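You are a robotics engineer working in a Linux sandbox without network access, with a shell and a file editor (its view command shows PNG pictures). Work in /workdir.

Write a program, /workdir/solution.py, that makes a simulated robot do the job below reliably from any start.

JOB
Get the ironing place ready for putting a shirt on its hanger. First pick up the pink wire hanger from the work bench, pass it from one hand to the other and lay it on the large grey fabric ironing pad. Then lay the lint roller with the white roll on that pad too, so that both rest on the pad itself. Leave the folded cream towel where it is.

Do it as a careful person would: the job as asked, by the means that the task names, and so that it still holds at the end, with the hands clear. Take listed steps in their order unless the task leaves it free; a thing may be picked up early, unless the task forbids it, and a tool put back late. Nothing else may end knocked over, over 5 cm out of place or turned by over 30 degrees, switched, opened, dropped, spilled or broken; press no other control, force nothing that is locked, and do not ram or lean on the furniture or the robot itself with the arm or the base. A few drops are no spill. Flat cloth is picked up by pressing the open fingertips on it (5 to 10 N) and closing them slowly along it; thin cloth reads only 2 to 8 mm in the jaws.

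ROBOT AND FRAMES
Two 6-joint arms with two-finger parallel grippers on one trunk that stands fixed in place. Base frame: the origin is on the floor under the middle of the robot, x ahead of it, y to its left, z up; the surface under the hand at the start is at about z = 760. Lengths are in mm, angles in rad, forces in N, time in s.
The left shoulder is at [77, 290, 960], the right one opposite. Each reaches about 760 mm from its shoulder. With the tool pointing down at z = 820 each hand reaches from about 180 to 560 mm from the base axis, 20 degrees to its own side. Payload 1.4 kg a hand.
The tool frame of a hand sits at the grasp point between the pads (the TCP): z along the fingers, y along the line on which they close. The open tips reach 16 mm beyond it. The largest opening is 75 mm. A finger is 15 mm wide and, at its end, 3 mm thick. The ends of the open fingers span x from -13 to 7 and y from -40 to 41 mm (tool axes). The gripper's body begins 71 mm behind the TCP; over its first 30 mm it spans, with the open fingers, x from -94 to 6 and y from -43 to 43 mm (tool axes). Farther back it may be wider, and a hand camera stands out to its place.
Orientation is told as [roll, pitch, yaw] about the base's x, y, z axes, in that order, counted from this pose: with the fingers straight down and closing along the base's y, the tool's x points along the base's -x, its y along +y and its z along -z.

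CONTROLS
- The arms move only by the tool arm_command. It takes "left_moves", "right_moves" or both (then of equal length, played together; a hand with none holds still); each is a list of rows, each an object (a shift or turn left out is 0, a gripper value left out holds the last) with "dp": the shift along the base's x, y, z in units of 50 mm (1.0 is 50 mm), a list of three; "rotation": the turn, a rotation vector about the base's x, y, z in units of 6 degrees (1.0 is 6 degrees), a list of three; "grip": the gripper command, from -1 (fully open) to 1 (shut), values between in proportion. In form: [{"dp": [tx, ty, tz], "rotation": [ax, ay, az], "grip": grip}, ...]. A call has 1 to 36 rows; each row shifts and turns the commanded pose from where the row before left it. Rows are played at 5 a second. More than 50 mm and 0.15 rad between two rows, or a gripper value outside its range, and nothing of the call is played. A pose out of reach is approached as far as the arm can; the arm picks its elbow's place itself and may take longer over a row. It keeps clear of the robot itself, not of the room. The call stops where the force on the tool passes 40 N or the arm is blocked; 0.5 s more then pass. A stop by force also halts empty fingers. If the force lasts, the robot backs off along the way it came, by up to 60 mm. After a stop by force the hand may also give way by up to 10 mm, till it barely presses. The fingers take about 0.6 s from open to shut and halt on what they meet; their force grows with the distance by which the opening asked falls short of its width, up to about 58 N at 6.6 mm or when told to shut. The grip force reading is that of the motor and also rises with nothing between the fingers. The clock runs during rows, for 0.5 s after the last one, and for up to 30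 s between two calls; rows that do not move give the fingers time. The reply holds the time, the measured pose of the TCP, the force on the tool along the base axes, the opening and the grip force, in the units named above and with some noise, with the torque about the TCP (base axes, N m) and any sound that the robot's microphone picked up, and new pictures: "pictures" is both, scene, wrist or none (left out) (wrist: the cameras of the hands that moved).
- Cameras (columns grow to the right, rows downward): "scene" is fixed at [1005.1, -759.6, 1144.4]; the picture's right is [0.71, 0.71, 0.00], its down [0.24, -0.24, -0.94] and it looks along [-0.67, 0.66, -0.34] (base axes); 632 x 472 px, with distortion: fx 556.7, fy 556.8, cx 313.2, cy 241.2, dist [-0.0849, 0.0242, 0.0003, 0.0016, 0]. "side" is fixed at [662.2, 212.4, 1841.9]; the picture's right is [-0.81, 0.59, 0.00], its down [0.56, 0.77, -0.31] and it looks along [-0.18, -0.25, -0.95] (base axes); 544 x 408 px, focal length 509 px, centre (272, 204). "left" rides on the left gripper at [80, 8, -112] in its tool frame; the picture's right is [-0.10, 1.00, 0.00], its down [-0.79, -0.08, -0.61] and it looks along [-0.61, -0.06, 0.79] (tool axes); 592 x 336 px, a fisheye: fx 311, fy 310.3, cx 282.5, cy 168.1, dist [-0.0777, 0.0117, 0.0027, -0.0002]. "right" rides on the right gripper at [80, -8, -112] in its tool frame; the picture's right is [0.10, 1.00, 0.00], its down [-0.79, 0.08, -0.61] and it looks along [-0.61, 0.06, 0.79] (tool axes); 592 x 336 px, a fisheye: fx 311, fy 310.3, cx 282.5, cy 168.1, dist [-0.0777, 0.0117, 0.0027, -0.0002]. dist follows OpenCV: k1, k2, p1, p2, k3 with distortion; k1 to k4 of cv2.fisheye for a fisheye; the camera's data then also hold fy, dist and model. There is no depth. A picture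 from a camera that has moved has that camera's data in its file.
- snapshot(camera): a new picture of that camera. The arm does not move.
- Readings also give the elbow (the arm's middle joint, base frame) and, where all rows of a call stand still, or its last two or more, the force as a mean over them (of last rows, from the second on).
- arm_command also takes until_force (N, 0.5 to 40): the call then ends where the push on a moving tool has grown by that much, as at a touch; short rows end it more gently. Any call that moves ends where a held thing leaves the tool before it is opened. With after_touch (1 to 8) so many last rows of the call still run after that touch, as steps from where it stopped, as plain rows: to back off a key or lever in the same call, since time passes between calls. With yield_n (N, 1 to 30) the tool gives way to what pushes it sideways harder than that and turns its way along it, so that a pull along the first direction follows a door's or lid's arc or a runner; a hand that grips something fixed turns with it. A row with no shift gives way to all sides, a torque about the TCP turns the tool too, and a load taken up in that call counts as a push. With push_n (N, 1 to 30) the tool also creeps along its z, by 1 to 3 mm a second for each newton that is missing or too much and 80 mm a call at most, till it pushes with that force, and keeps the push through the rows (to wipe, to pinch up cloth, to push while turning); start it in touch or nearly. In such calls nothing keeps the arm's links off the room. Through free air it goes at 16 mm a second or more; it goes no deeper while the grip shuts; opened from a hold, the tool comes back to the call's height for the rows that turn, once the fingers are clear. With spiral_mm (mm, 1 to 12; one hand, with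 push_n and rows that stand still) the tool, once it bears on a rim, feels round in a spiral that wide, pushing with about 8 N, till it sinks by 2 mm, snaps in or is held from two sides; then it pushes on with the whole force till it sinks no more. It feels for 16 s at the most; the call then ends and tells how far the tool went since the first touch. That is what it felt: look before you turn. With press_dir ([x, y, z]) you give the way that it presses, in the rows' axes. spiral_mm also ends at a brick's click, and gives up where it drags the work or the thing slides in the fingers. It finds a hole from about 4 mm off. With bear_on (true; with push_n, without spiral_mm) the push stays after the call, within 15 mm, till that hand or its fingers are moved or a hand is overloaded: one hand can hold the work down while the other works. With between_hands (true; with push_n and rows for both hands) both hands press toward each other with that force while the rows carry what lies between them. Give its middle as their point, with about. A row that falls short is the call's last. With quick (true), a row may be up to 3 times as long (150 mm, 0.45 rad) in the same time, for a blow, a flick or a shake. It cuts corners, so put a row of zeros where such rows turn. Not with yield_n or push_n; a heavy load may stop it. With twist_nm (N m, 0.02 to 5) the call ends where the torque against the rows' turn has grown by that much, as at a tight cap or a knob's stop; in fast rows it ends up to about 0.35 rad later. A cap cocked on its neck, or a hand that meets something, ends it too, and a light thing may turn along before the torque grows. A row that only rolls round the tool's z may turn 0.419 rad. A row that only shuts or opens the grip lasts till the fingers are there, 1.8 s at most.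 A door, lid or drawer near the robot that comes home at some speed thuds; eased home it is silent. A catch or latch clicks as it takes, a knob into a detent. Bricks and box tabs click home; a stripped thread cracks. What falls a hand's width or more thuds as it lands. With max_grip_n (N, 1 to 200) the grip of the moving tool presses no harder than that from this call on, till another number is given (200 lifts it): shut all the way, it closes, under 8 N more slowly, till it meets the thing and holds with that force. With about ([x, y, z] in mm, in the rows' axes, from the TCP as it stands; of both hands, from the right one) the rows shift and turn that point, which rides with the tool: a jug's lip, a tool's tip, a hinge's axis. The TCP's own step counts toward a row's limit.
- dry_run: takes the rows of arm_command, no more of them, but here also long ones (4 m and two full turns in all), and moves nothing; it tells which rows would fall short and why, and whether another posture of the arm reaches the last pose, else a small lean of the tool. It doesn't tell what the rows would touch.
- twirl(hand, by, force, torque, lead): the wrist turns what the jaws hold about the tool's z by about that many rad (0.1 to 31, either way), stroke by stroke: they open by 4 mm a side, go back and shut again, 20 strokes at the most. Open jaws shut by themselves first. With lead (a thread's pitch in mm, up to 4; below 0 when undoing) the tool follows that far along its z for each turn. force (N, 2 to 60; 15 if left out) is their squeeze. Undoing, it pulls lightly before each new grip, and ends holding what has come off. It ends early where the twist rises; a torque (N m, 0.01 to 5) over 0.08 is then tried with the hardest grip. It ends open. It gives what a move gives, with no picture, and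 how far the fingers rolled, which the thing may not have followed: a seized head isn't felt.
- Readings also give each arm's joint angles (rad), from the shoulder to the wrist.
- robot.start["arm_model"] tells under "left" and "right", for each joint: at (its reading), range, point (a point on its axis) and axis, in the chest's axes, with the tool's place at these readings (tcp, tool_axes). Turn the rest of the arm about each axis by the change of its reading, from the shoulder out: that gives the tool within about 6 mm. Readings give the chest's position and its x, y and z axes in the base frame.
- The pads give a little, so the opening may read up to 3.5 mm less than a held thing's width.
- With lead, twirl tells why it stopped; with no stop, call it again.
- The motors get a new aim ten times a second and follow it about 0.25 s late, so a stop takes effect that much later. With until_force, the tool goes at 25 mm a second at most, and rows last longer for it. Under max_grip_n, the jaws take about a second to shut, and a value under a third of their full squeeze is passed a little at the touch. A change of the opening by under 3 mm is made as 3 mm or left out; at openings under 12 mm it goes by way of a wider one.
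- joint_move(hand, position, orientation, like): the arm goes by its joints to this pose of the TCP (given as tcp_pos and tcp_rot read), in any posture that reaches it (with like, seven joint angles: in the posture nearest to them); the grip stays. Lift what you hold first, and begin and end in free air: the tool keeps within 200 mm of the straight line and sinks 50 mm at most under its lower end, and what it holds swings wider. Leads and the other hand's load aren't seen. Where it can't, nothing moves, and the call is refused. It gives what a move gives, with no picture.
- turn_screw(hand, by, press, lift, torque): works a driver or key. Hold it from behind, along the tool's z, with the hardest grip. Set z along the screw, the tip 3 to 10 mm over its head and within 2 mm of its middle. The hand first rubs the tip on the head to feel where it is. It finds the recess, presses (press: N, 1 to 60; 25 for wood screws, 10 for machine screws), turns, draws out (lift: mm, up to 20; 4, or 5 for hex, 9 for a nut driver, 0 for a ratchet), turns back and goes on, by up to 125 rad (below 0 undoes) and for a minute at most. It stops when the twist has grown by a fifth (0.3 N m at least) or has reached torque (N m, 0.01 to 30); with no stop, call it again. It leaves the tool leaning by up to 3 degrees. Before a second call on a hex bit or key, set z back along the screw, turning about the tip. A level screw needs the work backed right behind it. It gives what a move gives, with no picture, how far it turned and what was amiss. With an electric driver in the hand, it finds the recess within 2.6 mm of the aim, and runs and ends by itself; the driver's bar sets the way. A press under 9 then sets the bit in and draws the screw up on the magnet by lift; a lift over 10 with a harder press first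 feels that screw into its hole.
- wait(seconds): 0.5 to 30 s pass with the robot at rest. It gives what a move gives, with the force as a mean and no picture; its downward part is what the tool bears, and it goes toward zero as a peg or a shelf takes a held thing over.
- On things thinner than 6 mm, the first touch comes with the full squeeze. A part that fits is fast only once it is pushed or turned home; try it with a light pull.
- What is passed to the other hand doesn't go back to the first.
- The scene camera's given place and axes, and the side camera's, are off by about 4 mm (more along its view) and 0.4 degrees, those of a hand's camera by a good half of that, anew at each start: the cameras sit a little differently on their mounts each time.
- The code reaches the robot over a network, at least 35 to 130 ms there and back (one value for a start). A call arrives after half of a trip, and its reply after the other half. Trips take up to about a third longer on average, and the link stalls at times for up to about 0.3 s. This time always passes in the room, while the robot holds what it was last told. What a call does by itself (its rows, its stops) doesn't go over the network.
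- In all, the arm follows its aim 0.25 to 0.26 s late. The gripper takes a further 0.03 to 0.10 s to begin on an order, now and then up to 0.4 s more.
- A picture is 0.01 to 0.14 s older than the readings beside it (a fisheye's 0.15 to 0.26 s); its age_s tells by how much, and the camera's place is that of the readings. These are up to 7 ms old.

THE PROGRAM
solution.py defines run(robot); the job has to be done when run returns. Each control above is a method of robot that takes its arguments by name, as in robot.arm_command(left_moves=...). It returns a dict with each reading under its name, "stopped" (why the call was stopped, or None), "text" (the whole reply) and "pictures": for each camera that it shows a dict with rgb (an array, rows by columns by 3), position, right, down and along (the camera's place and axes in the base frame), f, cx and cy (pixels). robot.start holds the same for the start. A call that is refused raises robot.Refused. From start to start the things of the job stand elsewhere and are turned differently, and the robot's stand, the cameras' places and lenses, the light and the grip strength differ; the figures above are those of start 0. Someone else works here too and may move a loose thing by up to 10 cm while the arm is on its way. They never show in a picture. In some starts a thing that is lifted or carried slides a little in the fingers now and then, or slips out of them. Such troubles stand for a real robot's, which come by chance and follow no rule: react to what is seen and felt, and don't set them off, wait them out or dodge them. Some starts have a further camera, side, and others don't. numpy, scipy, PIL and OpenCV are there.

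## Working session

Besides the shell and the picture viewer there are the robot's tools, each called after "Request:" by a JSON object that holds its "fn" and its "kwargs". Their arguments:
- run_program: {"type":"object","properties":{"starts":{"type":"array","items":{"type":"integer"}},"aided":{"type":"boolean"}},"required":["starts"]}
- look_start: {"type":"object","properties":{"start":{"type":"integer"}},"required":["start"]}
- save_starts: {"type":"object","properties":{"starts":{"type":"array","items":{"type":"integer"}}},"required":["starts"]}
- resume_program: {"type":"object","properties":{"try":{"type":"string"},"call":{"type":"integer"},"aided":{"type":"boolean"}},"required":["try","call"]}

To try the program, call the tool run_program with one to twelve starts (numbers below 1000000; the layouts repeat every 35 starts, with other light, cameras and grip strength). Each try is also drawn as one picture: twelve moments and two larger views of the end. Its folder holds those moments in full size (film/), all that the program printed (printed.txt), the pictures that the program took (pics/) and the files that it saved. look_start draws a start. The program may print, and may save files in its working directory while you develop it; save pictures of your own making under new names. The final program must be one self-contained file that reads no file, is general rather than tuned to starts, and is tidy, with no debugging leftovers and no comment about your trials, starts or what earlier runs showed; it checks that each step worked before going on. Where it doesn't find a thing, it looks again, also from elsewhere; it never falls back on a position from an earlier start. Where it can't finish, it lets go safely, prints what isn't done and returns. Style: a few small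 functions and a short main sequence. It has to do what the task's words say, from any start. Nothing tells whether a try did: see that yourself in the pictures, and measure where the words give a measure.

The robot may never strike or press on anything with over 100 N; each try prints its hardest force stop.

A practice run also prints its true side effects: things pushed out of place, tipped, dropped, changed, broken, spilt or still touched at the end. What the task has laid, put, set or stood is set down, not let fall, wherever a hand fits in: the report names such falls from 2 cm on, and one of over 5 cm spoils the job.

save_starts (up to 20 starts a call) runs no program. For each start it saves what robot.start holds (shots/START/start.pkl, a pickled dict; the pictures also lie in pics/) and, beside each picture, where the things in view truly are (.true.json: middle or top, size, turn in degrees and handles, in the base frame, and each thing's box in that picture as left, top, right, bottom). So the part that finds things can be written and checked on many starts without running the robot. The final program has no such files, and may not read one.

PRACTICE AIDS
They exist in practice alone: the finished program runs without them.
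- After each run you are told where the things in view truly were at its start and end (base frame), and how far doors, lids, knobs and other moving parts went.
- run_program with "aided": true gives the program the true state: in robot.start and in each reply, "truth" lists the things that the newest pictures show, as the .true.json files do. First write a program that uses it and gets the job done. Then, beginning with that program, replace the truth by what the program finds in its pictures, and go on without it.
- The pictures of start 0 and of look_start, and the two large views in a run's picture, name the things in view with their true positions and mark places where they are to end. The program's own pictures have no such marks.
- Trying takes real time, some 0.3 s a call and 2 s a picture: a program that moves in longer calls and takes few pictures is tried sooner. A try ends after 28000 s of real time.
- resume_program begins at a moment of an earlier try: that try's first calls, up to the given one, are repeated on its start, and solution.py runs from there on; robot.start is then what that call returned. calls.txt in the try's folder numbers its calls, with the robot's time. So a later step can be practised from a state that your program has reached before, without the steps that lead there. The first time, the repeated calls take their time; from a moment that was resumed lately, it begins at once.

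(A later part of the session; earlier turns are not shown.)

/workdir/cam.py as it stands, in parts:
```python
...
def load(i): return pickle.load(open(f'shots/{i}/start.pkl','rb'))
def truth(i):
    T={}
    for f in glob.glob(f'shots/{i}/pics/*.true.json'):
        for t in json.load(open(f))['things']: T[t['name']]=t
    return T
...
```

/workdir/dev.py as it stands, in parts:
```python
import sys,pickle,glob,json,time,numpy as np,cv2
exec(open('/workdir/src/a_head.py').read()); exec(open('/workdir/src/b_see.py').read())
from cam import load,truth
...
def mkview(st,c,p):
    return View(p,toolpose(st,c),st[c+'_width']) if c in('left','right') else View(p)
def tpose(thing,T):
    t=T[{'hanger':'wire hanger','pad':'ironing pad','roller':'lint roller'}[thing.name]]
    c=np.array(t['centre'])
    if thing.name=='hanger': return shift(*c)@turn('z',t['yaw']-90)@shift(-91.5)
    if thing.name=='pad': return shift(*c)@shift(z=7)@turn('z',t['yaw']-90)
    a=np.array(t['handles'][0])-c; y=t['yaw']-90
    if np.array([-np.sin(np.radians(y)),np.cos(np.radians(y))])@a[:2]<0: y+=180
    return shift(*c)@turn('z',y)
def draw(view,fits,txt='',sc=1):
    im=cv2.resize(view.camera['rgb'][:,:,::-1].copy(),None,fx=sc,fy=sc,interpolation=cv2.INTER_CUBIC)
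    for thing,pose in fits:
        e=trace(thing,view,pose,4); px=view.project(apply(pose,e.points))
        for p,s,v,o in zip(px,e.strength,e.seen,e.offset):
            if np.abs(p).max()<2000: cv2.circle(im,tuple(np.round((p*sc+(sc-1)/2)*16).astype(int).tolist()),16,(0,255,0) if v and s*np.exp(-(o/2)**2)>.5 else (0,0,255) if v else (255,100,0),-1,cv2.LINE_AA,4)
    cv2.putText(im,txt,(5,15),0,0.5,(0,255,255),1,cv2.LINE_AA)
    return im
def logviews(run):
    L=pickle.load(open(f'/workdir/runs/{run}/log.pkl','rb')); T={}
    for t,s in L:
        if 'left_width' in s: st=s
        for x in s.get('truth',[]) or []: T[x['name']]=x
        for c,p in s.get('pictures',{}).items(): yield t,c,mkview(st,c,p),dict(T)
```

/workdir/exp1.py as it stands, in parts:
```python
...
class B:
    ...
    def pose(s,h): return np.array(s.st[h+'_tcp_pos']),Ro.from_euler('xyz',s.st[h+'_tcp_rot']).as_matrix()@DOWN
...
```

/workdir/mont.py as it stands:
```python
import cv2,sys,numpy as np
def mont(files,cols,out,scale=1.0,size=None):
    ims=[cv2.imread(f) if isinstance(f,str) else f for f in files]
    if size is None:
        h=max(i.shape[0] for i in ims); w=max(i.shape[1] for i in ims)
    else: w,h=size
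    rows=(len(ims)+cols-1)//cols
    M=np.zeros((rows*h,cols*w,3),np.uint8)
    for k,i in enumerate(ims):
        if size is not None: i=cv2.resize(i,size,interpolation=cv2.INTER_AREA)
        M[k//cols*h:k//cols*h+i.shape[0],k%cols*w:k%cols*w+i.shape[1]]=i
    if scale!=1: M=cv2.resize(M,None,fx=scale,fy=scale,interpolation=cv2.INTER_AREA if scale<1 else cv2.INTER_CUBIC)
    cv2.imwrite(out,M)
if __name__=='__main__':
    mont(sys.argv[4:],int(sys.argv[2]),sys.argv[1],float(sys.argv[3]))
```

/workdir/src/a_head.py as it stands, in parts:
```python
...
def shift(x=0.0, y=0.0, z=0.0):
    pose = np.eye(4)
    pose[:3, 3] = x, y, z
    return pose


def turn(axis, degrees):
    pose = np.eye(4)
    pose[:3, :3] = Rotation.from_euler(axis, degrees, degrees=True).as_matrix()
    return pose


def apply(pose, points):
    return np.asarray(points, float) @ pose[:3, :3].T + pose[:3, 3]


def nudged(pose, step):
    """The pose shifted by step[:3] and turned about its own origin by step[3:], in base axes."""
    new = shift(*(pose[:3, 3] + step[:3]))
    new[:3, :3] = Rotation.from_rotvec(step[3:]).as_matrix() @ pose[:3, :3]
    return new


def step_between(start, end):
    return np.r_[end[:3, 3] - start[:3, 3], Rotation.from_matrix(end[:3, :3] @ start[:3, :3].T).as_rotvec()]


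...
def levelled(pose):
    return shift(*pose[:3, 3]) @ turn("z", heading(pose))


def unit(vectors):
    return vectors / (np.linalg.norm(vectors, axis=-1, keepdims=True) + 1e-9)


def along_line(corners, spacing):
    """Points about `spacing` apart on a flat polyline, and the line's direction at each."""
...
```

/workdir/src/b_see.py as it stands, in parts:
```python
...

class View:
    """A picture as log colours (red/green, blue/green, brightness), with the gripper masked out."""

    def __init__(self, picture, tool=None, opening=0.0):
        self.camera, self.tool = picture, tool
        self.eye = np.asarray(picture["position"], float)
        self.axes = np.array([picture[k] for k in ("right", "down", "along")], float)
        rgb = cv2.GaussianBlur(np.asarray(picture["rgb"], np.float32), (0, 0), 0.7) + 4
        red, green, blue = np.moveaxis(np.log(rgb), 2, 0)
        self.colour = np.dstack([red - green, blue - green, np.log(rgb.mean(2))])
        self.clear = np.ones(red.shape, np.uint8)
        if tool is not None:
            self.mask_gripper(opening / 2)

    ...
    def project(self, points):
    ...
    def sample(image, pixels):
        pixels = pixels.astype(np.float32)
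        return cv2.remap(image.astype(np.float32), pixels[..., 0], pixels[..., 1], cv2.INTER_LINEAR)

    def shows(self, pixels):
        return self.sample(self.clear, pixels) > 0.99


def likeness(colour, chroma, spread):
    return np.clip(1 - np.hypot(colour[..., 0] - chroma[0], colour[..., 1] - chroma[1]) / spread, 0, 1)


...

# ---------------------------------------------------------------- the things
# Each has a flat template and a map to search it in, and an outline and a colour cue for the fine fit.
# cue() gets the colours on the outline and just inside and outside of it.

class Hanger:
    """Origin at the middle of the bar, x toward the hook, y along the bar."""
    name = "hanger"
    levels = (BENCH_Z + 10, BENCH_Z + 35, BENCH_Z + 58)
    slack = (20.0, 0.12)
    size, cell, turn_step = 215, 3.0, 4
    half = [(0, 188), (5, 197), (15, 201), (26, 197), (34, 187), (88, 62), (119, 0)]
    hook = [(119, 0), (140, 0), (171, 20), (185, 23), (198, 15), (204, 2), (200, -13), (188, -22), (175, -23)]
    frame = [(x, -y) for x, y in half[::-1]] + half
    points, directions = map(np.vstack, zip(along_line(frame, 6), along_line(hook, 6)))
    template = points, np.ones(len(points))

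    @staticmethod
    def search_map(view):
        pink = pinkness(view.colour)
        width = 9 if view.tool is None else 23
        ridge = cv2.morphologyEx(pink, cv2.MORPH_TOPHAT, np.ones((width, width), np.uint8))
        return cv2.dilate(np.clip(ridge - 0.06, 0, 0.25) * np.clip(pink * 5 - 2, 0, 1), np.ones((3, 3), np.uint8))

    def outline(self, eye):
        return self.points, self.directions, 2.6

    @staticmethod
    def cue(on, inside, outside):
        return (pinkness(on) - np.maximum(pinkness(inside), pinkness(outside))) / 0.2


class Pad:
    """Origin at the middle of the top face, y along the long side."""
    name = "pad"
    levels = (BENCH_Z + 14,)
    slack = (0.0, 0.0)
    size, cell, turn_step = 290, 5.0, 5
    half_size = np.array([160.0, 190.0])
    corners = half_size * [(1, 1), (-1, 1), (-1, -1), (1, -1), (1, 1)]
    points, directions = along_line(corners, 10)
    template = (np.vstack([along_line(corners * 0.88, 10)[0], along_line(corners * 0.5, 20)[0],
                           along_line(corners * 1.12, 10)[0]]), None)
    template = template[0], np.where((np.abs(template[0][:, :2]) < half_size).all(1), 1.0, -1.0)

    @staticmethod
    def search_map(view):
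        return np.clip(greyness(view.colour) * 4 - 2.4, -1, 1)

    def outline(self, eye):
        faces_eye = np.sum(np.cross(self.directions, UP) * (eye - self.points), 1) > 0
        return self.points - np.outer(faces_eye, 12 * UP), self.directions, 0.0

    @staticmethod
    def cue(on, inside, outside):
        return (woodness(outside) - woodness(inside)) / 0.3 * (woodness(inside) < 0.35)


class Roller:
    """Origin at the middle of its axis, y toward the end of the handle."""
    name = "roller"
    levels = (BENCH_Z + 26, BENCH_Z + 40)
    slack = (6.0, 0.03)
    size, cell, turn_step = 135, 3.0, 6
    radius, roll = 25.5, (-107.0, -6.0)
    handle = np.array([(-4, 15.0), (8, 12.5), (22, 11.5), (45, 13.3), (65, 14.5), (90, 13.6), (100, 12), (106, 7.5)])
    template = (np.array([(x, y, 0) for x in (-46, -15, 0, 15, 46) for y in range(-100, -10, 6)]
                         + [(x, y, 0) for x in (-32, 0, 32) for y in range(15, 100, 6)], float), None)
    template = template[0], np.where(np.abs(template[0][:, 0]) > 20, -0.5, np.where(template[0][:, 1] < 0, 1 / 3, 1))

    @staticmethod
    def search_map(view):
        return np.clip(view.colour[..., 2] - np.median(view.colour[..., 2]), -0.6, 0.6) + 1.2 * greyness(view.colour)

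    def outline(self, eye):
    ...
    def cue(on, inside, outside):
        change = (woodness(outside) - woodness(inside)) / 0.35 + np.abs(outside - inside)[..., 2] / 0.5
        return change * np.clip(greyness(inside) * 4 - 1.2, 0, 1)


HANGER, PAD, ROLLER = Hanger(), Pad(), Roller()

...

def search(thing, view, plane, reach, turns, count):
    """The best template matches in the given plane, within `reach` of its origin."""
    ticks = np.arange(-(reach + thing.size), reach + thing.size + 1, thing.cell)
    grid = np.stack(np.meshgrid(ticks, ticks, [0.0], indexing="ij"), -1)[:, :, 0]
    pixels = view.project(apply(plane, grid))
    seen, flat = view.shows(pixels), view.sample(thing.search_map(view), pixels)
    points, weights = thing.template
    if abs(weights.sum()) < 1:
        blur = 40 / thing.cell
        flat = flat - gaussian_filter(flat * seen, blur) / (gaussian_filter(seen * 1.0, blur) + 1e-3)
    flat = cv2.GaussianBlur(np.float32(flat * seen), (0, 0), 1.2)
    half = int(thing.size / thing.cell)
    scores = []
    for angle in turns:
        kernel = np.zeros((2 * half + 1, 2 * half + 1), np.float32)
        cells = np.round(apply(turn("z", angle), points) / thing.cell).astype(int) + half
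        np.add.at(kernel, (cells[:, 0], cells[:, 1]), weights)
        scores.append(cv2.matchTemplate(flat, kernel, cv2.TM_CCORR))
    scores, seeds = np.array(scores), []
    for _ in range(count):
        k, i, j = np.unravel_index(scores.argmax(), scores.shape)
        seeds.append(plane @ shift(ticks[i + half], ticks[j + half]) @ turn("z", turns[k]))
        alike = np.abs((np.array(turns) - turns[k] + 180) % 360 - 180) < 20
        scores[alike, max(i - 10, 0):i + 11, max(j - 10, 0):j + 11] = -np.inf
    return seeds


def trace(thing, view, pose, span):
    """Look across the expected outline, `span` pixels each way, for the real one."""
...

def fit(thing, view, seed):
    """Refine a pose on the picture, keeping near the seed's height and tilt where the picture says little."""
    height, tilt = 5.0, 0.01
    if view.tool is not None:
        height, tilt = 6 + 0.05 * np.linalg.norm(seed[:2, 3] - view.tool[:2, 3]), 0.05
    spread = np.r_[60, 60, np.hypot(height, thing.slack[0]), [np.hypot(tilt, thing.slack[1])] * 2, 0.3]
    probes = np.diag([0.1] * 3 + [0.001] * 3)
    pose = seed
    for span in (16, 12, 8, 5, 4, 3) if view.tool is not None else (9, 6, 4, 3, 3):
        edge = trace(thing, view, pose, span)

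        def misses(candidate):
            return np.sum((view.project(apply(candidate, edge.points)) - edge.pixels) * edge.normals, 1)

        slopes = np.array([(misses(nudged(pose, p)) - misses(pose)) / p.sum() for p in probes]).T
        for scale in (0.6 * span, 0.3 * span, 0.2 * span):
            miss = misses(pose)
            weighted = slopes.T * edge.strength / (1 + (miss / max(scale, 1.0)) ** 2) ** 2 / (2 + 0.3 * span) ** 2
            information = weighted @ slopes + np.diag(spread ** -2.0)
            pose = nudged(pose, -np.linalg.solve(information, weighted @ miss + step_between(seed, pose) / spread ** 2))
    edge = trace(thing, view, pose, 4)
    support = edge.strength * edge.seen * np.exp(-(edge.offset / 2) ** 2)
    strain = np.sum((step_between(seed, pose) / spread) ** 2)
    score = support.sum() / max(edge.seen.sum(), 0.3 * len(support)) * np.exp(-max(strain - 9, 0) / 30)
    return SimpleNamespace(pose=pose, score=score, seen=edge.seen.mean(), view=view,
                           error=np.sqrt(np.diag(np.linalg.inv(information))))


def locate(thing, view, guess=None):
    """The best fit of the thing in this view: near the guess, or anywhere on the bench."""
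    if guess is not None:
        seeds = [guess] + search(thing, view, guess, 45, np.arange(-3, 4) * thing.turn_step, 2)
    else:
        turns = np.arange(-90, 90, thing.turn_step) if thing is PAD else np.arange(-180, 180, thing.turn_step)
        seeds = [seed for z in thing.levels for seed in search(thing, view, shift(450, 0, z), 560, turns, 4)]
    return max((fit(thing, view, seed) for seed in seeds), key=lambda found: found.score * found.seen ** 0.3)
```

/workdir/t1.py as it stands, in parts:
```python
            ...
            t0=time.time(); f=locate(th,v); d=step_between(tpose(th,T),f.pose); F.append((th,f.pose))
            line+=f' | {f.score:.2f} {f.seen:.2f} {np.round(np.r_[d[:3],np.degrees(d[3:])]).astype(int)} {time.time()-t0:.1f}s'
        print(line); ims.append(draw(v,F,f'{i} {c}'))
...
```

View /workdir/v/t1_0.png

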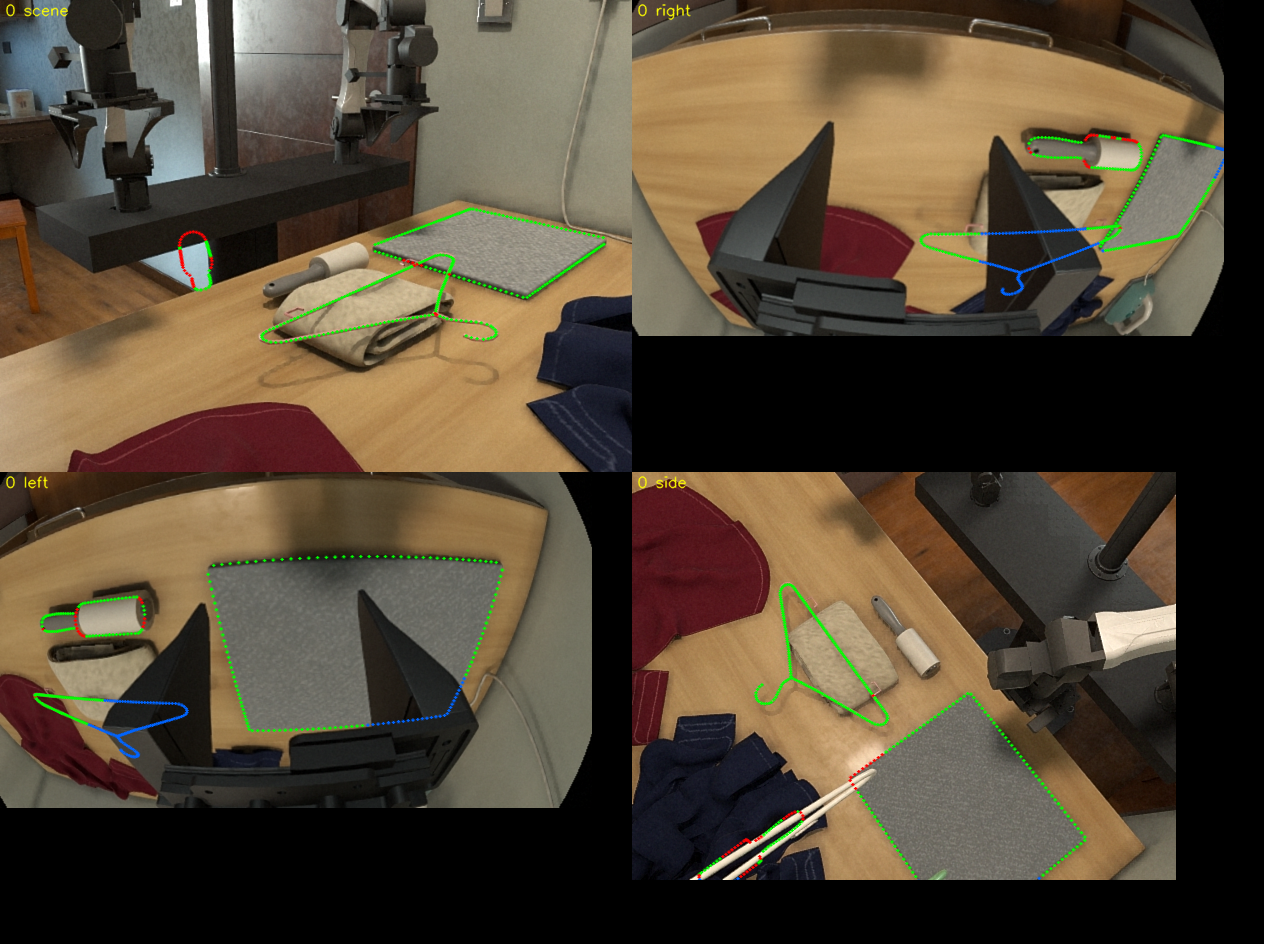

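```bash
cd /workdir; python3 - <<'E'
s=open('src/b_see.py').read()
def rep(a,b):
    global s
    assert s.count(a)==1,a
    s=s.replace(a,b)
def between(a,b,new):
    global s
    i=s.index(a); j=s.index(b,i); s=s[:i]+new+s[j:]
rep('''    """A picture as log colours (red/green, blue/green, brightness), with the gripper masked out."""''',
'''    """A picture as log colours (red/green, blue/green, brightness), balanced on the bench's wood."""''')
rep('''        self.clear = np.ones(red.shape, np.uint8)
''','''        wood = (likeness(self.colour, WOOD, 0.22) > 0) & (self.colour[..., 2] > 4)
        self.colour -= np.median(self.colour[wood], 0) - (*WOOD, 0) if wood.mean() > 0.02 else (0, 0, 4.8)
        self.clear = np.ones(red.shape, np.uint8)
''')
rep('''class View:''','''WOOD = (0.23, -0.36)


class View:''')
between('def likeness','# ---------------------------------------------------------------- the things','''def ramp(value, low, high):
    return np.clip((value - low) / (high - low), 0, 1)


def likeness(colour, chroma, spread):
    return ramp(np.hypot(colour[..., 0] - chroma[0], colour[..., 1] - chroma[1]), spread, 0)


def pinkness(colour):
    return likeness(colour, (0.45, 0.03), 0.6) * ramp(colour[..., 2], -1.8, -1.1)


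def greyness(colour):
    return ramp(likeness(colour, (0.02, -0.03), 1), 0.72, 0.88) * ramp(colour[..., 2], -1.8, -1.2)


def woodness(colour):
    return ramp(colour[..., 0] - colour[..., 1], 0, 0.7)


def patch(xs, ys):
    return np.array([(x, y, 0.0) for x in xs for y in ys])


''')
rep('''# Each has a flat template and a map to search it in, and an outline and a colour cue for the fine fit.
# cue() gets the colours on the outline and just inside and outside of it.''','''# layers(): pairs of a map of the picture and the flat set of points that should lie on it, for the search.
# outline(): points, directions and wire radius as seen from `eye`, for the fine fit.
# cue(): how well the colours on, just inside and just outside of the outline agree with the thing.''')
between('''    template = points, np.ones''','''    def outline(self, eye):
        return self.points, self.dir''','''
    def layers(self, view):
        pink = pinkness(view.colour)
        width = 9 if view.tool is None else 23
        ridge = cv2.morphologyEx(pink, cv2.MORPH_TOPHAT, np.ones((width, width), np.uint8))
        return [(cv2.dilate(ramp(ridge, 0.06, 0.3) * ramp(pink, 0.4, 0.6), np.ones((3, 3), np.uint8)), self.points)]

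''')
between('''    template = (np.vstack([along_line(corners * 0.88''','''    def outline(self, eye):
        faces''','''
    def layers(self, view):
        inside = patch(np.linspace(-140, 140, 9), np.linspace(-170, 170, 9))
        return [(greyness(view.colour), inside), (ramp(woodness(view.colour), 0.4, 0.7), self.points * 1.12)]

''')
rep("(woodness(outside) - woodness(inside)) / 0.3 * (woodness(inside) < 0.35)","(woodness(outside) - woodness(inside)) / 0.43 * (woodness(inside) < 0.5)")
between('''    template = (np.array([(x, y, 0) for x in (-46''','''    def outline(self, eye):
        distance''','''
    def layers(self, view):
        grey, light = greyness(view.colour), view.colour[..., 2]
        ground = np.maximum(ramp(woodness(view.colour), 0.5, 0.7), 0.8 * grey * ramp(light, 0.15, -0.05))
        beside = np.vstack([patch((-44, 44), range(-100, -10, 8)), patch((-32, 32), range(20, 110, 8))])
        return [(grey * (0.3 + 0.7 * ramp(light, -0.05, 0.2)), patch((-14, 0, 14), range(-95, -15, 8))),
                (grey * (0.4 + 0.6 * ramp(light, 0.15, -0.1)), patch((0,), range(15, 100, 6))), (ground, beside)]

''')
rep('''(woodness(outside) - woodness(inside)) / 0.35 + np.abs(outside - inside)[..., 2] / 0.5
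        return change * np.clip(greyness(inside) * 4 - 1.2, 0, 1)''','''(woodness(outside) - woodness(inside)) / 0.5 + np.abs(outside - inside)[..., 2] / 0.5
        return change * ramp(woodness(inside), 0.6, 0.35) * ramp(inside[..., 2], -2.0, -1.4)''')
between('''    seen, flat = view.shows(pixels)''','''    for _ in range(count):''','''    seen, half = view.shows(pixels), int(thing.size / thing.cell)

    def match(flat, points, angle):
        kernel = np.zeros((2 * half + 1, 2 * half + 1), np.float32)
        cells = np.round(apply(turn("z", angle), points) / thing.cell).astype(int) + half
        np.add.at(kernel, (cells[:, 0], cells[:, 1]), 1 / len(points))
        return cv2.matchTemplate(flat, kernel, cv2.TM_CCORR)

    scores, seeds = 1.0, []
    for image, points in thing.layers(view):
        flat = cv2.GaussianBlur(np.where(seen, view.sample(image, pixels), np.float32(thing.unseen)), (0, 0), 1.2)
        scores = scores * np.array([match(flat, points, angle) for angle in turns])
''')
rep("size, cell, turn_step = 215, 3.0, 4","size, cell, turn_step, unseen = 215, 3.0, 4, 0.05")
rep("size, cell, turn_step = 290, 5.0, 5","size, cell, turn_step, unseen = 290, 5.0, 5, 0.4")
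rep("size, cell, turn_step = 135, 3.0, 6","size, cell, turn_step, unseen = 135, 4.0, 8, 0.25")
open('src/b_see.py','w').write(s)
E
cat > t2.py <<'E'
from dev import *
from scipy.optimize import least_squares
views=[]
for r in ['003_start1','004_start0','004_start3','004_start9','004_start17']:
    for t,c,v,T in logviews(r):
        if t in('hover_right','near_right','lhover_left','up_left','mid_left','mid_side','up_side') or (t=='start' and c=='side'):
            g=levelled(tpose(HANGER,T)); f=locate(HANGER,v,g)
            if f.score>.8: views.append([v,f.pose])
print(len(views))
half=np.array([(0,188),(5,197),(15,201),(26,197),(34,187),(52,148),(70,108),(88,62),(104,29),(119,0)],float); hook=np.array(HANGER.hook,float)
def build(x):
    h=x[:half.size].reshape(-1,2).copy(); k=x[half.size:].reshape(-1,2).copy(); h[0,0]=0; h[-1,1]=0; k[0]=h[-1]
    return np.vstack([(h*[1,-1])[::-1],h]),k,h
x0=np.r_[half.ravel(),hook.ravel()]; x=x0.copy()
fr0,hk0,_=build(x0)
cnt=[[max(2,round(np.linalg.norm(b-a)/4)) for a,b in zip(c,c[1:])] for c in (fr0,hk0)]
def pts(x):
    P=[];D=[]
    for c,n in zip(build(x)[:2],cnt):
        c=np.c_[c,np.zeros(len(c))]
        for a,b,m in zip(c,c[1:],n): P.append(a+np.outer((np.arange(m)+.5)/m,b-a)); D.append(np.tile(unit(b-a),(m,1)))
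    return np.vstack(P),np.vstack(D)
HANGER.slack=(60,.3)
for it in range(6):
    HANGER.points,HANGER.directions=pts(x); E=[]
    for w in views:
        w[1]=fit(HANGER,w[0],w[1]).pose; E.append(trace(HANGER,w[0],w[1],4))
    def res(x):
        P=pts(x)[0]; out=[]
        for (v,p),e in zip(views,E):
            def m(pp): return np.sum((v.project(apply(pp,P))-e.pixels)*e.normals,1)*e.strength*e.seen
            if not hasattr(e,'Q'):
                J=np.array([m(nudged(p,d))-m(p) for d in np.diag([.1]*3+[.001]*3)]).T; e.Q=np.linalg.qr(J)[0]
            r=m(p); out.append(r-e.Q@(e.Q.T@r))
        return np.r_[np.concatenate(out),(x-x0)*0.15,30*(x[5]-201)]
    o=least_squares(res,x,loss='soft_l1',f_scale=.5,max_nfev=6); x=o.x; print(np.sqrt(np.mean(o.fun**2)))
print(build(x)[2].round(1).tolist()); print(build(x)[1].round(1).tolist())
E
python3 t2.py
```

```text
35
0.29552577647898715
0.27870873205729474
0.2776922378667482
0.27466541648544224
0.2725863768456523
0.2718668978316597
[[0.0, 183.9], [2.2, 195.1], [10.8, 201.0], [22.1, 198.9], [32.1, 186.7], [49.6, 147.1], [67.2, 107.3], [92.2, 50.5], [112.2, 16.3], [120.6, 0.0]]
[[120.6, 0.0], [140.8, 0.5], [173.5, 22.2], [185.7, 22.9], [197.4, 16.6], [203.8, 3.8], [201.0, -10.6], [189.7, -21.0], [174.9, -22.0]]
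```

```bash
cd /workdir; python3 - <<'E'
s=open('src/b_see.py').read()
s=s.replace("half = [(0, 188), (5, 197), (15, 201), (26, 197), (34, 187), (88, 62), (119, 0)]","half = [(0, 184), (2.2, 195), (10.8, 201), (22, 199), (32, 187), (92, 50.5), (120.6, 0)]")
s=s.replace("hook = [(119, 0), (140, 0), (171, 20), (185, 23), (198, 15), (204, 2), (200, -13), (188, -22), (175, -23)]","hook = [(120.6, 0), (141, 0), (173.5, 22), (186, 23), (197, 16.6), (204, 4), (201, -10.6), (190, -21), (175, -22)]")
open('src/b_see.py','w').write(s)
E
cat > t3.py <<'E'
from dev import *
# scale of each model against the truth, from the fixed cameras
for th in (HANGER,PAD,ROLLER):
  for c in ('scene','side'):
    S=[]
    for i in range(35):
        s=load(i);T=truth(i); v=View(s['pictures'][c]); g=tpose(th,T); f=fit(th,v,g)
        if f.score<.7 or f.seen<.8: continue
        e=trace(th,v,f.pose,4); w=e.strength*e.seen*np.exp(-(e.offset/2.5)**2)
        def m(x):
            P=apply(g@shift(x[0],x[1])@turn('z',x[2]),e.points*[1+x[3],1+x[4],1]); return np.sum((v.project(P)-e.pixels)*e.normals,1)*w
        from scipy.optimize import least_squares
        S.append(least_squares(m,np.zeros(5),loss='soft_l1').x*[1,1,1,100,100])
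    S=np.array(S); print(th.name,c,len(S),np.median(S,0).round(2).tolist(),S.std(0).round(2).tolist())
E
python3 t3.py
```

```text
hanger scene 35 [-0.36, 0.66, 0.01, -0.55, -0.36] [6.57, 8.06, 0.3, 1.45, 1.49]
hanger side 35 [-1.44, -1.2, -0.03, -0.77, -0.93] [3.43, 3.25, 0.12, 0.29, 0.33]
pad scene 35 [-0.09, 3.93, -0.05, -1.53, -3.03] [8.76, 14.84, 0.3, 1.62, 1.89]
pad side 31 [-0.75, -2.7, 0.01, -0.74, -0.97] [3.04, 3.86, 0.14, 0.33, 0.42]
roller scene 8 [-6.37, 6.92, -0.05, -1.42, 0.07] [7.65, 10.57, 0.82, 3.57, 1.87]
roller side 34 [0.91, 1.2, -0.05, -3.03, 0.23] [3.79, 3.38, 0.52, 1.8, 0.98]
```

```bash
cd /workdir; python3 - <<'E'
s=open('src/b_see.py').read()
s=s.replace("half = [(0, 184), (2.2, 195), (10.8, 201), (22, 199), (32, 187), (92, 50.5), (120.6, 0)]","half = [(0, 183), (2.2, 194), (10.7, 200), (22, 197.8), (32, 185.7), (91.5, 50), (120, 0)]")
s=s.replace("hook = [(120.6, 0), (141, 0), (173.5, 22), (186, 23), (197, 16.6), (204, 4), (201, -10.6), (190, -21), (175, -22)]","hook = [(120, 0), (140, 0), (172.5, 22), (184.5, 23), (196, 16.5), (202.5, 4), (200, -10.5), (189, -21), (174, -22)]")
s=s.replace("half_size = np.array([160.0, 190.0])","half_size = np.array([158.5, 188.5])")
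s=s.replace("radius, roll = 25.5, (-107.0, -6.0)","radius, roll = 25.3, (-107.0, -6.0)")
open('src/b_see.py','w').write(s)
E
cat > t4.py <<'E'
from dev import *
ims=[]
def crop(v,f,txt,half=75):
    c=v.project(f.pose[:3,3]); im=draw(v,[(ROLLER,f.pose)],'',2); im=cv2.getRectSubPix(im,(4*half,3*half),tuple((c*2).tolist())); cv2.putText(im,txt,(5,15),0,0.5,(0,255,255),1); return im
for i in (0,2,3,4,8,13,18,28):
    s=load(i);T=truth(i); v=View(s['pictures']['scene']); f=fit(ROLLER,v,tpose(ROLLER,T)); ims.append(crop(v,f,f'{i} {f.score:.2f}'))
mont(ims,4,'v/a.png'); ims=[]
for r in ['004_start0','004_start3','007_start30','007_start12','004_start9']:
    n=0
    for t,c,v,T in logviews(r):
        if t in('rhover_left','rnear_left') or (t=='rlow_left' and r[-1]=='9'):
            g=tpose(ROLLER,T); f=locate(ROLLER,v,g); d=step_between(g,f.pose); print(r,t,f'{f.score:.2f} {f.seen:.2f}',np.r_[d[:3],np.degrees(d[3:])],f.error[:3])
            n+=1
            if n<3 and r[-1]!='9' or t=='rlow_left': ims.append(draw(v,[(ROLLER,f.pose)],f'{r} {t} {f.score:.2f}'))
mont(ims,3,'v/b.png')
E
python3 t4.py
```

```text
004_start0 rhover_left 0.85 0.57 [ 3.   9.4 -3.7 -0.2  0.  -0.7] [0.6 4.8 3.8]
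004_start0 rnear_left 0.81 0.61 [ 5.1  9.9 -0.9  0.4 -0.1 -0.7] [0.3 2.4 1.3]
004_start3 rhover_left 0.89 0.92 [ 2.3 -4.1  5.3  0.6  0.1  3.2] [0.7 3.3 3.9]
004_start3 rnear_left 0.83 0.92 [ 1.2 -3.3  4.6 -0.2 -0.   3.2] [0.7 3.4 2.8]
007_start30 rhover_left 0.82 0.86 [-3.3  2.1 10.3 -0.1 -0.  -2.8] [0.4 3.1 3. ]
007_start30 rnear_left 0.75 0.92 [-3.1 -3.4 10.3 -0.8 -0.1 -2.8] [0.3 1.1 1.3]
007_start30 rhover_left 0.86 0.50 [ 0.2 -3.4  5.3 -1.1  0.  -2.1] [0.8 3.4 5.8]
007_start30 rnear_left 0.77 0.57 [ 0.5 -2.9  7.6 -1.8  0.1 -1.9] [0.5 2.7 3.5]
007_start30 rhover_left 0.79 0.63 [ 2.4 -2.   7.1 -0.8 -0.  -2.4] [0.6 3.3 5.1]
007_start30 rnear_left 0.78 0.63 [ 0.9 -0.2 10.1 -0.8  0.  -2.3] [0.4 1.9 2.4]
007_start30 rhover_left 0.77 0.60 [ 2.3 -3.7  4.1 -1.4 -0.1 -1.6] [0.8 3.7 5.9]
007_start30 rnear_left 0.78 0.60 [ 0.4 -1.1  9.9 -0.7 -0.  -1.7] [0.4 2.1 2.6]
007_start12 rhover_left 0.51 0.57 [ 1.  12.9 -2.5  0.7 -0.   2.9] [1.1 2.8 4.2]
007_start12 rnear_left 0.49 0.56 [ 3.9 16.7 -2.1  1.2 -0.1  1.8] [1.  4.9 2.9]
007_start12 rhover_left 0.77 0.87 [ 5.6 31.7 -7.4  2.3 -0.3  2. ] [1.2 6.3 4.7]
007_start12 rnear_left 0.76 0.96 [ 5.6 21.7 -9.3  3.4 -0.4  1.5] [0.8 3.7 3.2]
007_start12 rhover_left 0.81 0.76 [ 3.7 31.  -5.5  2.  -0.3  2.1] [0.8 5.1 4.3]
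007_start12 rnear_left 0.90 0.80 [ 5.7 21.1 -5.6  4.1 -0.6  2. ] [0.5 2.5 2.6]
007_start12 rhover_left 0.92 0.84 [ 5.6 25.6 -7.8  3.5 -0.7  2.2] [0.7 2.9 3.9]
007_start12 rnear_left 0.84 0.87 [ 5.2 21.1 -8.   3.6 -0.5  1.9] [0.8 4.  3. ]
004_start9 rhover_left 0.87 0.75 [ 10.  -26.4  17.1  -1.5   0.3  -4.4] [0.9 4.  2. ]
004_start9 rnear_left 0.73 0.75 [  3.  -27.3  14.1  -0.3   0.1  -3.9] [1.8 5.3 1.5]
004_start9 rlow_left 0.55 0.48 [  7.  -10.    7.9  -1.5  -0.7  -4.1] [ 8.  16.1  1.2]
```

View /workdir/v/a.png

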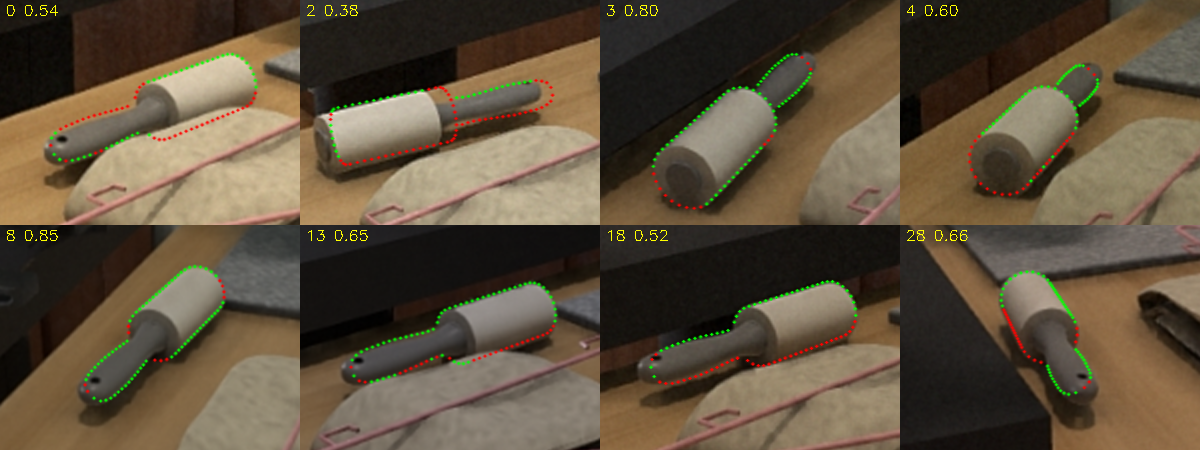

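View /workdir/v/b.png

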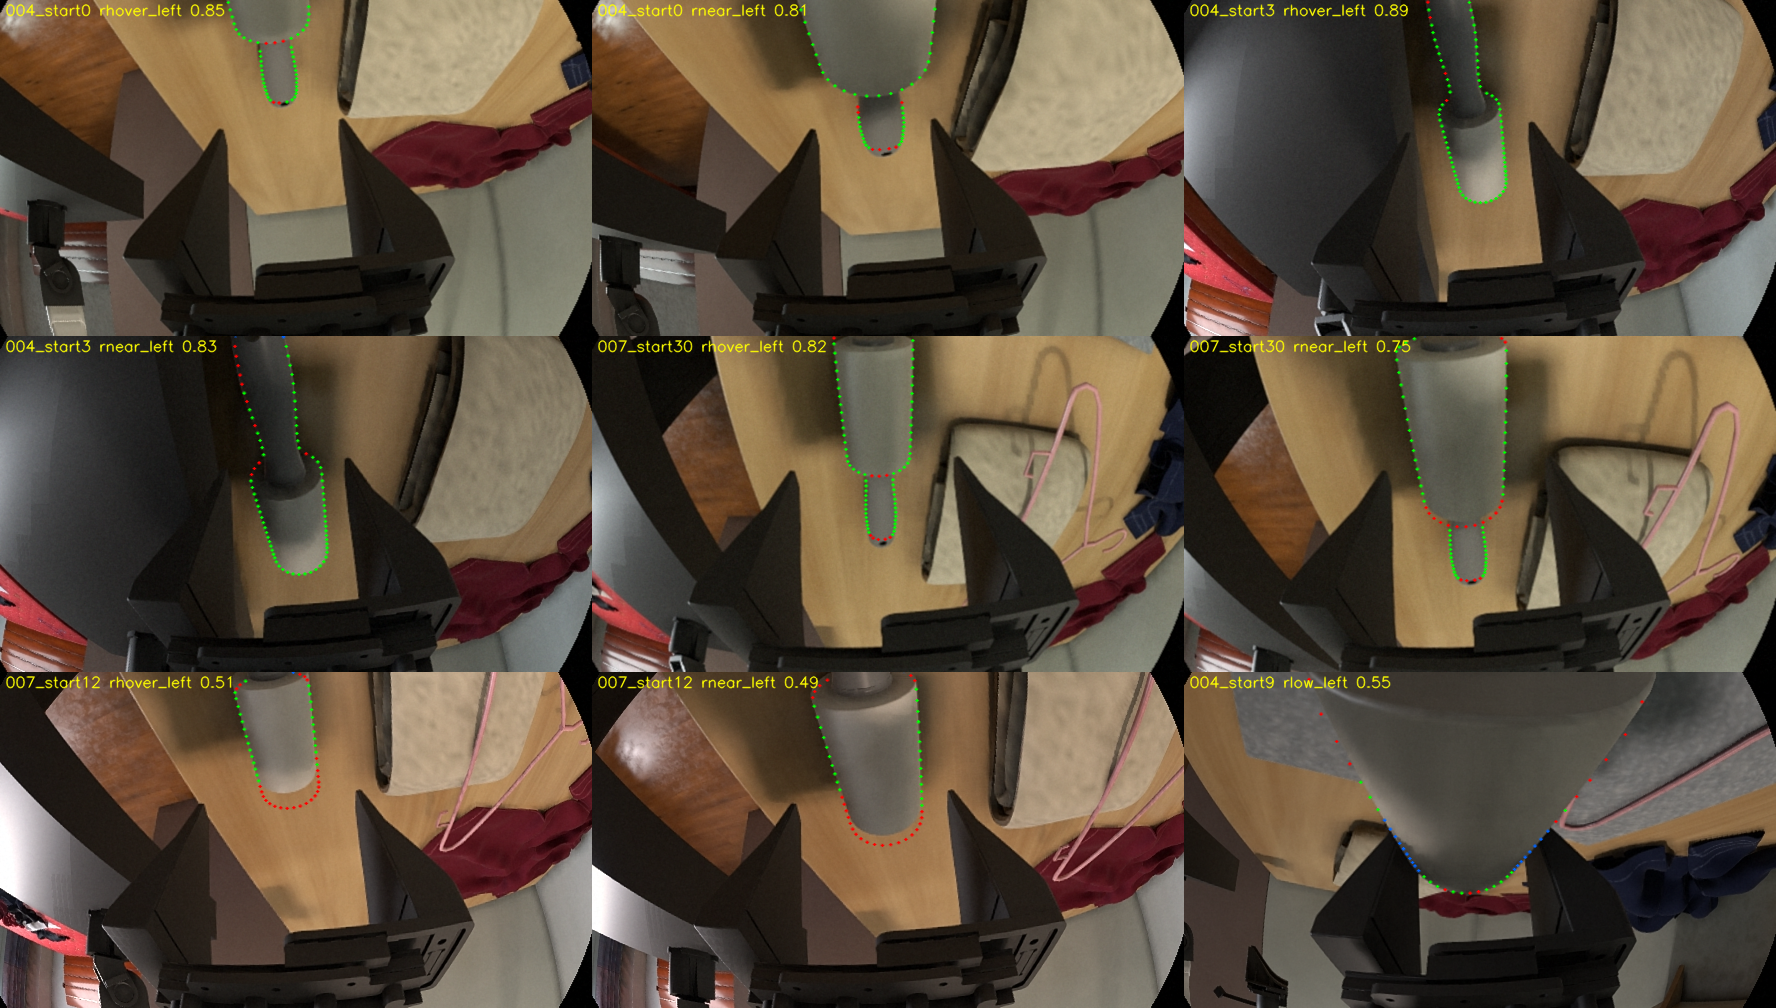

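```bash
cd /workdir; cat > ed.py <<'E'
class Ed:
    def __init__(s,f): s.f=f; s.s=open(f).read()
    def rep(s,a,b):
        assert s.s.count(a)==1,(s.s.count(a),a)
        s.s=s.s.replace(a,b); s.save()
    def between(s,a,b,new):
        assert s.s.count(a)==1,(s.s.count(a),a)
        i=s.s.index(a); j=s.s.index(b,i) if b else len(s.s); s.s=s.s[:i]+new+s.s[j:]; s.save()
    def save(s): open(s.f,'w').write(s.s)
E
python3 - <<'E'
from ed import Ed
e=Ed('src/b_see.py')
e.between('''    def outline(self, eye):
        distance''','HANGER, PAD, ROLLER =','''    def outline(self, eye):
        distance = np.hypot(eye[0], eye[2])
        axis, toward = np.array([0.0, 1.0, 0.0]), eye * (1, 0, 1) / distance
        sideways = np.cross(axis, toward)

        def surface(y, radius, angle):
            return y * axis + radius * (np.cos(angle) * toward + np.sin(angle) * sideways)

        def flank(ys, radii, way):
            return [surface(y, r, way * np.arccos(min(r / distance, 0.95))) for y, r in zip(ys, radii)][::way]

        def rim(y, way):
            edge = np.arccos(min(self.radius / distance, 0.95))
            last = 2 * np.pi - edge if way * (eye[1] - y) > 0 else -edge
            return [surface(y, self.radius, way * angle) for angle in np.linspace(edge, last, 14)]

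        roll = np.linspace(*self.roll, 16), [self.radius] * 16
        handle = np.r_[6:96:6], np.interp(np.r_[6:96:6], *self.handle)
        outward = unit(np.cross(eye - 95 * axis, sideways))
        tip = [95 * axis + 13.5 * (np.cos(a) * sideways + np.sin(a) * outward) for a in np.linspace(0.2, np.pi - 0.2, 8)]
        lines = [flank(*handle, 1), tip, flank(*handle, -1),
                 flank(*roll, 1), rim(self.roll[1], 1), flank(*roll, -1), rim(self.roll[0], -1)]
        points = np.vstack([(np.array(line[1:]) + line[:-1]) / 2 for line in lines])
        directions = unit(np.vstack([np.diff(line, axis=0) for line in lines]))
        crossing = points + (eye - points) * ((self.roll[1] - points[:, 1]) / (eye[1] - points[:, 1] + 1e-6))[:, None]
        handle_on_roll = (points[:, 1] > 0) & (np.hypot(crossing[:, 0], crossing[:, 2]) < self.radius + 3)
        rim_on_handle = (np.abs(points[:, 1] - self.roll[1]) < 0.1) & (np.abs(points @ sideways) < 14)
        keep = ~(handle_on_roll | rim_on_handle)
        return points[keep], directions[keep], 0.0

    @staticmethod
    def cue(on, inside, outside):
        tint = (woodness(outside) - woodness(inside)) / 0.45
        shade = 0.6 * np.tanh(np.abs(outside - inside)[..., 2] / 0.25)
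        return (tint + shade * (1 - 0.6 * ramp(woodness(outside), 0.3, 0.6))) * ramp(woodness(inside), 0.55, 0.3)


''')
e.rep("handle = np.array([(-4, 15.0), (8, 12.5), (22, 11.5), (45, 13.3), (65, 14.5), (90, 13.6), (100, 12), (106, 7.5)])","handle = (-4, 8, 22, 45, 65, 95), (15.0, 12.5, 11.5, 13.3, 14.5, 13.5)")
e.rep("beside = np.vstack([patch((-44, 44), range(-100, -10, 8)), patch((-32, 32), range(20, 110, 8))])","beside = np.vstack([patch((-64, -42, 42, 64), range(-100, -10, 16)), patch((-48, -30, 30, 48), range(20, 110, 16))])")
e.rep("height, tilt = 6 + 0.05 *","height, tilt = 10 + 0.05 *")
e.rep('''    score = support.sum() / max(edge.seen.sum(), 0.3 * len(support)) * np.exp(-max(strain - 9, 0) / 30)
''','''    score = support.sum() / max(edge.seen.sum(), 0.3 * len(support)) * np.exp(-max(strain - 9, 0) / 30)
    for image, points in layers:
        pixels = view.project(apply(pose, points))[None]
        seen = view.shows(pixels)
        score *= ramp((view.sample(image, pixels)[seen].sum() + 0.3) / (seen.sum() + 1), 0, 0.3)
''')
e.rep("def fit(thing, view, seed):","def fit(thing, view, layers, seed):")
e.rep("def search(thing, view, plane,","def search(thing, view, layers, plane,")
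e.rep("for image, points in thing.layers(view):","for image, points in layers:")
e.between('    if guess is not None:\n        seeds = [guess]',None,'''    layers = thing.layers(view)
    if guess is not None:
        seeds = [guess] + search(thing, view, layers, guess, 45, np.arange(-3, 4) * thing.turn_step, 2)
    else:
        turns = np.arange(-90, 90, thing.turn_step) if thing is PAD else np.arange(-180, 180, thing.turn_step)
        seeds = [seed for z in thing.levels for seed in search(thing, view, layers, shift(450, 0, z), 560, turns, 4)]
    return max((fit(thing, view, layers, seed) for seed in seeds), key=lambda found: found.score * found.seen ** 0.3)

''')
E
sed -i 's/f=fit(ROLLER,v,tpose/f=fit(ROLLER,v,ROLLER.layers(v),tpose/' t4.py; python3 t4.py | cut -c1-100
cat > t1.py <<'E'
from dev import *
from multiprocessing import Pool
cv2.setNumThreads(1)
def job(i):
    s=load(i);T=truth(i); out=[]
    for c,p in s['pictures'].items():
        v=mkview(s,c,p)
        for th in THINGS:
            f=locate(th,v); d=step_between(tpose(th,T),f.pose)
            out.append((i,c,th.name,f.score,f.seen,np.r_[d[:3],np.degrees(d[3:])]))
    return out
THINGS=[t for t in (HANGER,PAD,ROLLER) if t.name in sys.argv[1:]]
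R=sum(Pool(2).map(job,range(35)),[])
for th in THINGS:
    for c in ('scene','side','left','right'):
        r=[x for x in R if x[1]==c and x[2]==th.name]
        ok=[np.linalg.norm(x[5][:2])<70 and np.abs(x[5][3:]).max()<15 for x in r]
        good=[x for x,o in zip(r,ok) if o]; bad=[x for x,o in zip(r,ok) if not o]
        print(th.name,c,len(good),'scores',np.percentile([x[3] for x in good],[0,10,50]).round(2).tolist(),'rms',np.sqrt(np.mean([x[5]**2 for x in good],0)),'bad',[(x[0],round(float(x[3]),2),round(float(x[4]),2)) for x in bad])
E
OMP_NUM_THREADS=1 python3 t1.py hanger pad roller
```

```text
004_start0 rhover_left 0.91 0.54 [ 2.9  8.1 -5.5  0.5  0.  -0.7] [0.6 5.5 4.2]
004_start0 rnear_left 0.83 0.58 [ 5.  10.1 -1.5  1.7 -0.1 -0.9] [0.3 2.7 1.2]
004_start3 rhover_left 0.87 0.92 [ 2.5 -4.8  4.   0.3  0.1  3.2] [0.7 3.4 3.9]
004_start3 rnear_left 0.80 0.92 [ 1.6 -4.7  3.2 -0.4 -0.   3.2] [0.9 4.4 2.9]
007_start30 rhover_left 0.86 0.90 [-3.4 -3.1  9.4  0.2  0.  -2.9] [0.4 1.6 2.2]
007_start30 rnear_left 0.84 0.91 [-3.2 -3.5  8.5  0.2  0.  -2.9] [0.3 1.3 1.3]
007_start30 rhover_left 0.85 0.48 [ 0.7 -4.8  4.5 -1.8  0.  -2.4] [1.  4.  6.4]
007_start30 rnear_left 0.74 0.53 [ 0.4 -2.6  7.7 -0.9  0.  -1.9] [0.5 2.8 3.5]
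007_start30 rhover_left 0.81 0.60 [ 2.2 -1.   9.3 -1.2 -0.  -2.2] [0.5 3.1 4.6]
007_start30 rnear_left 0.74 0.61 [ 0.8 -0.6  9.4 -0.5 -0.  -2.3] [0.4 2.2 2.5]
007_start30 rhover_left 0.79 0.56 [ 1.9 -2.5  6.8 -1.4 -0.  -1.3] [0.7 3.9 5.9]
007_start30 rnear_left 0.74 0.57 [ 0.4 -1.5  9.4 -0.6 -0.  -1.6] [0.4 2.4 2.7]
007_start12 rhover_left 0.52 0.57 [ 1.  14.3 -3.7  0.8 -0.   2.9] [1.3 4.1 4.6]
007_start12 rnear_left 0.46 0.57 [ 4.2 17.1 -2.8  0.8 -0.1  1.4] [0.8 4.3 3. ]
007_start12 rhover_left 0.77 0.88 [ 5.3 29.6 -9.7  2.1 -0.3  1.8] [1.2 6.5 4.9]
007_start12 rnear_left 0.75 0.93 [  6.2  24.7 -10.    2.3  -0.3   1.4] [0.8 3.6 3.2]
007_start12 rhover_left 0.81 0.77 [ 3.5 29.4 -7.4  1.9 -0.3  2. ] [0.8 5.2 4.7]
007_start12 rnear_left 0.80 0.81 [ 5.7 23.1 -6.9  3.  -0.2  2. ] [0.6 4.6 3.1]
007_start12 rhover_left 0.79 0.83 [ 5.9 28.9 -9.   1.8 -0.4  2.3] [1.  5.4 4.5]
007_start12 rnear_left 0.77 0.88 [ 5.5 22.7 -9.1  2.7 -0.3  1.9] [0.9 5.3 3.3]
004_start9 rhover_left 0.91 0.73 [  9.4 -29.3  16.   -1.4   0.3  -4.4] [1.3 5.4 1.9]
004_start9 rnear_left 0.81 0.71 [  4.  -25.   14.9  -1.1   0.3  -3.7] [2.6 8.  1.1]
004_start9 rlow_left 0.19 0.76 [ 38.  -13.7   6.5  -2.7  -1.  -17.7] [3.4 2.3 1. ]
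hanger scene 35 scores [0.87, 0.97, 0.98] rms [4.8 4.8 4.3 0.2 0.4 0.3] bad []
hanger side 35 scores [0.89, 0.99, 0.99] rms [3.8 3.4 3.9 0.4 0.4 0.1] bad []
hanger left 31 scores [0.92, 0.96, 0.98] rms [19.6 23.1 23.4  2.   2.2  2.6] bad [(1, 0.96, 0.53), (14, 0.97, 0.53), (16, 0.96, 0.55), (30, 0.96, 0.57)]
hanger right 35 scores [0.94, 0.96, 0.97] rms [11.  15.7 15.5  1.5  2.6  3.1] bad []
pad scene 35 scores [0.85, 0.93, 0.97] rms [ 8.1 13.3  4.4  0.3  0.3  0.3] bad []
pad side 35 scores [0.72, 0.78, 0.86] rms [3.4 3.8 1.7 0.1 0.  0.1] bad []
pad left 35 scores [0.96, 0.97, 0.98] rms [ 8.1 13.7  6.9  1.8  2.2  2.4] bad []
pad right 26 scores [0.85, 0.92, 0.97] rms [28.9 20.4 17.   2.1  1.6  3. ] bad [(0, 0.83, 0.83), (3, 0.96, 0.39), (10, 0.96, 0.46), (13, 0.98, 0.36), (16, 0.89, 0.51), (18, 0.9, 0.56), (23, 0.86, 0.52), (26, 0.98, 0.35), (28, 0.92, 0.64)]
roller scene 31 scores [0.36, 0.39, 0.52] rms [14.  20.8  1.3  0.3  0.   2.8] bad [(6, 0.35, 1.0), (12, 0.58, 1.0), (13, 0.49, 1.0), (22, 0.34, 1.0)]
roller side 33 scores [0.68, 0.84, 0.9] rms [3.7 4.2 0.6 0.1 0.  0.5] bad [(22, 0.43, 1.0), (24, 0.38, 1.0)]
roller left 28 scores [0.65, 0.75, 0.81] rms [14.2 20.3 14.5  0.9  0.1  2.5] bad [(5, 0.23, 1.0), (9, 0.17, 1.0), (15, 0.24, 0.88), (21, 0.33, 0.95), (22, 0.26, 1.0), (24, 0.25, 1.0), (25, 0.26, 1.0)]
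roller right 32 scores [0.61, 0.66, 0.76] rms [14.3 17.1 16.   0.8  0.1  2.8] bad [(16, 0.41, 1.0), (22, 0.53, 1.0), (26, 0.54, 0.81)]
```

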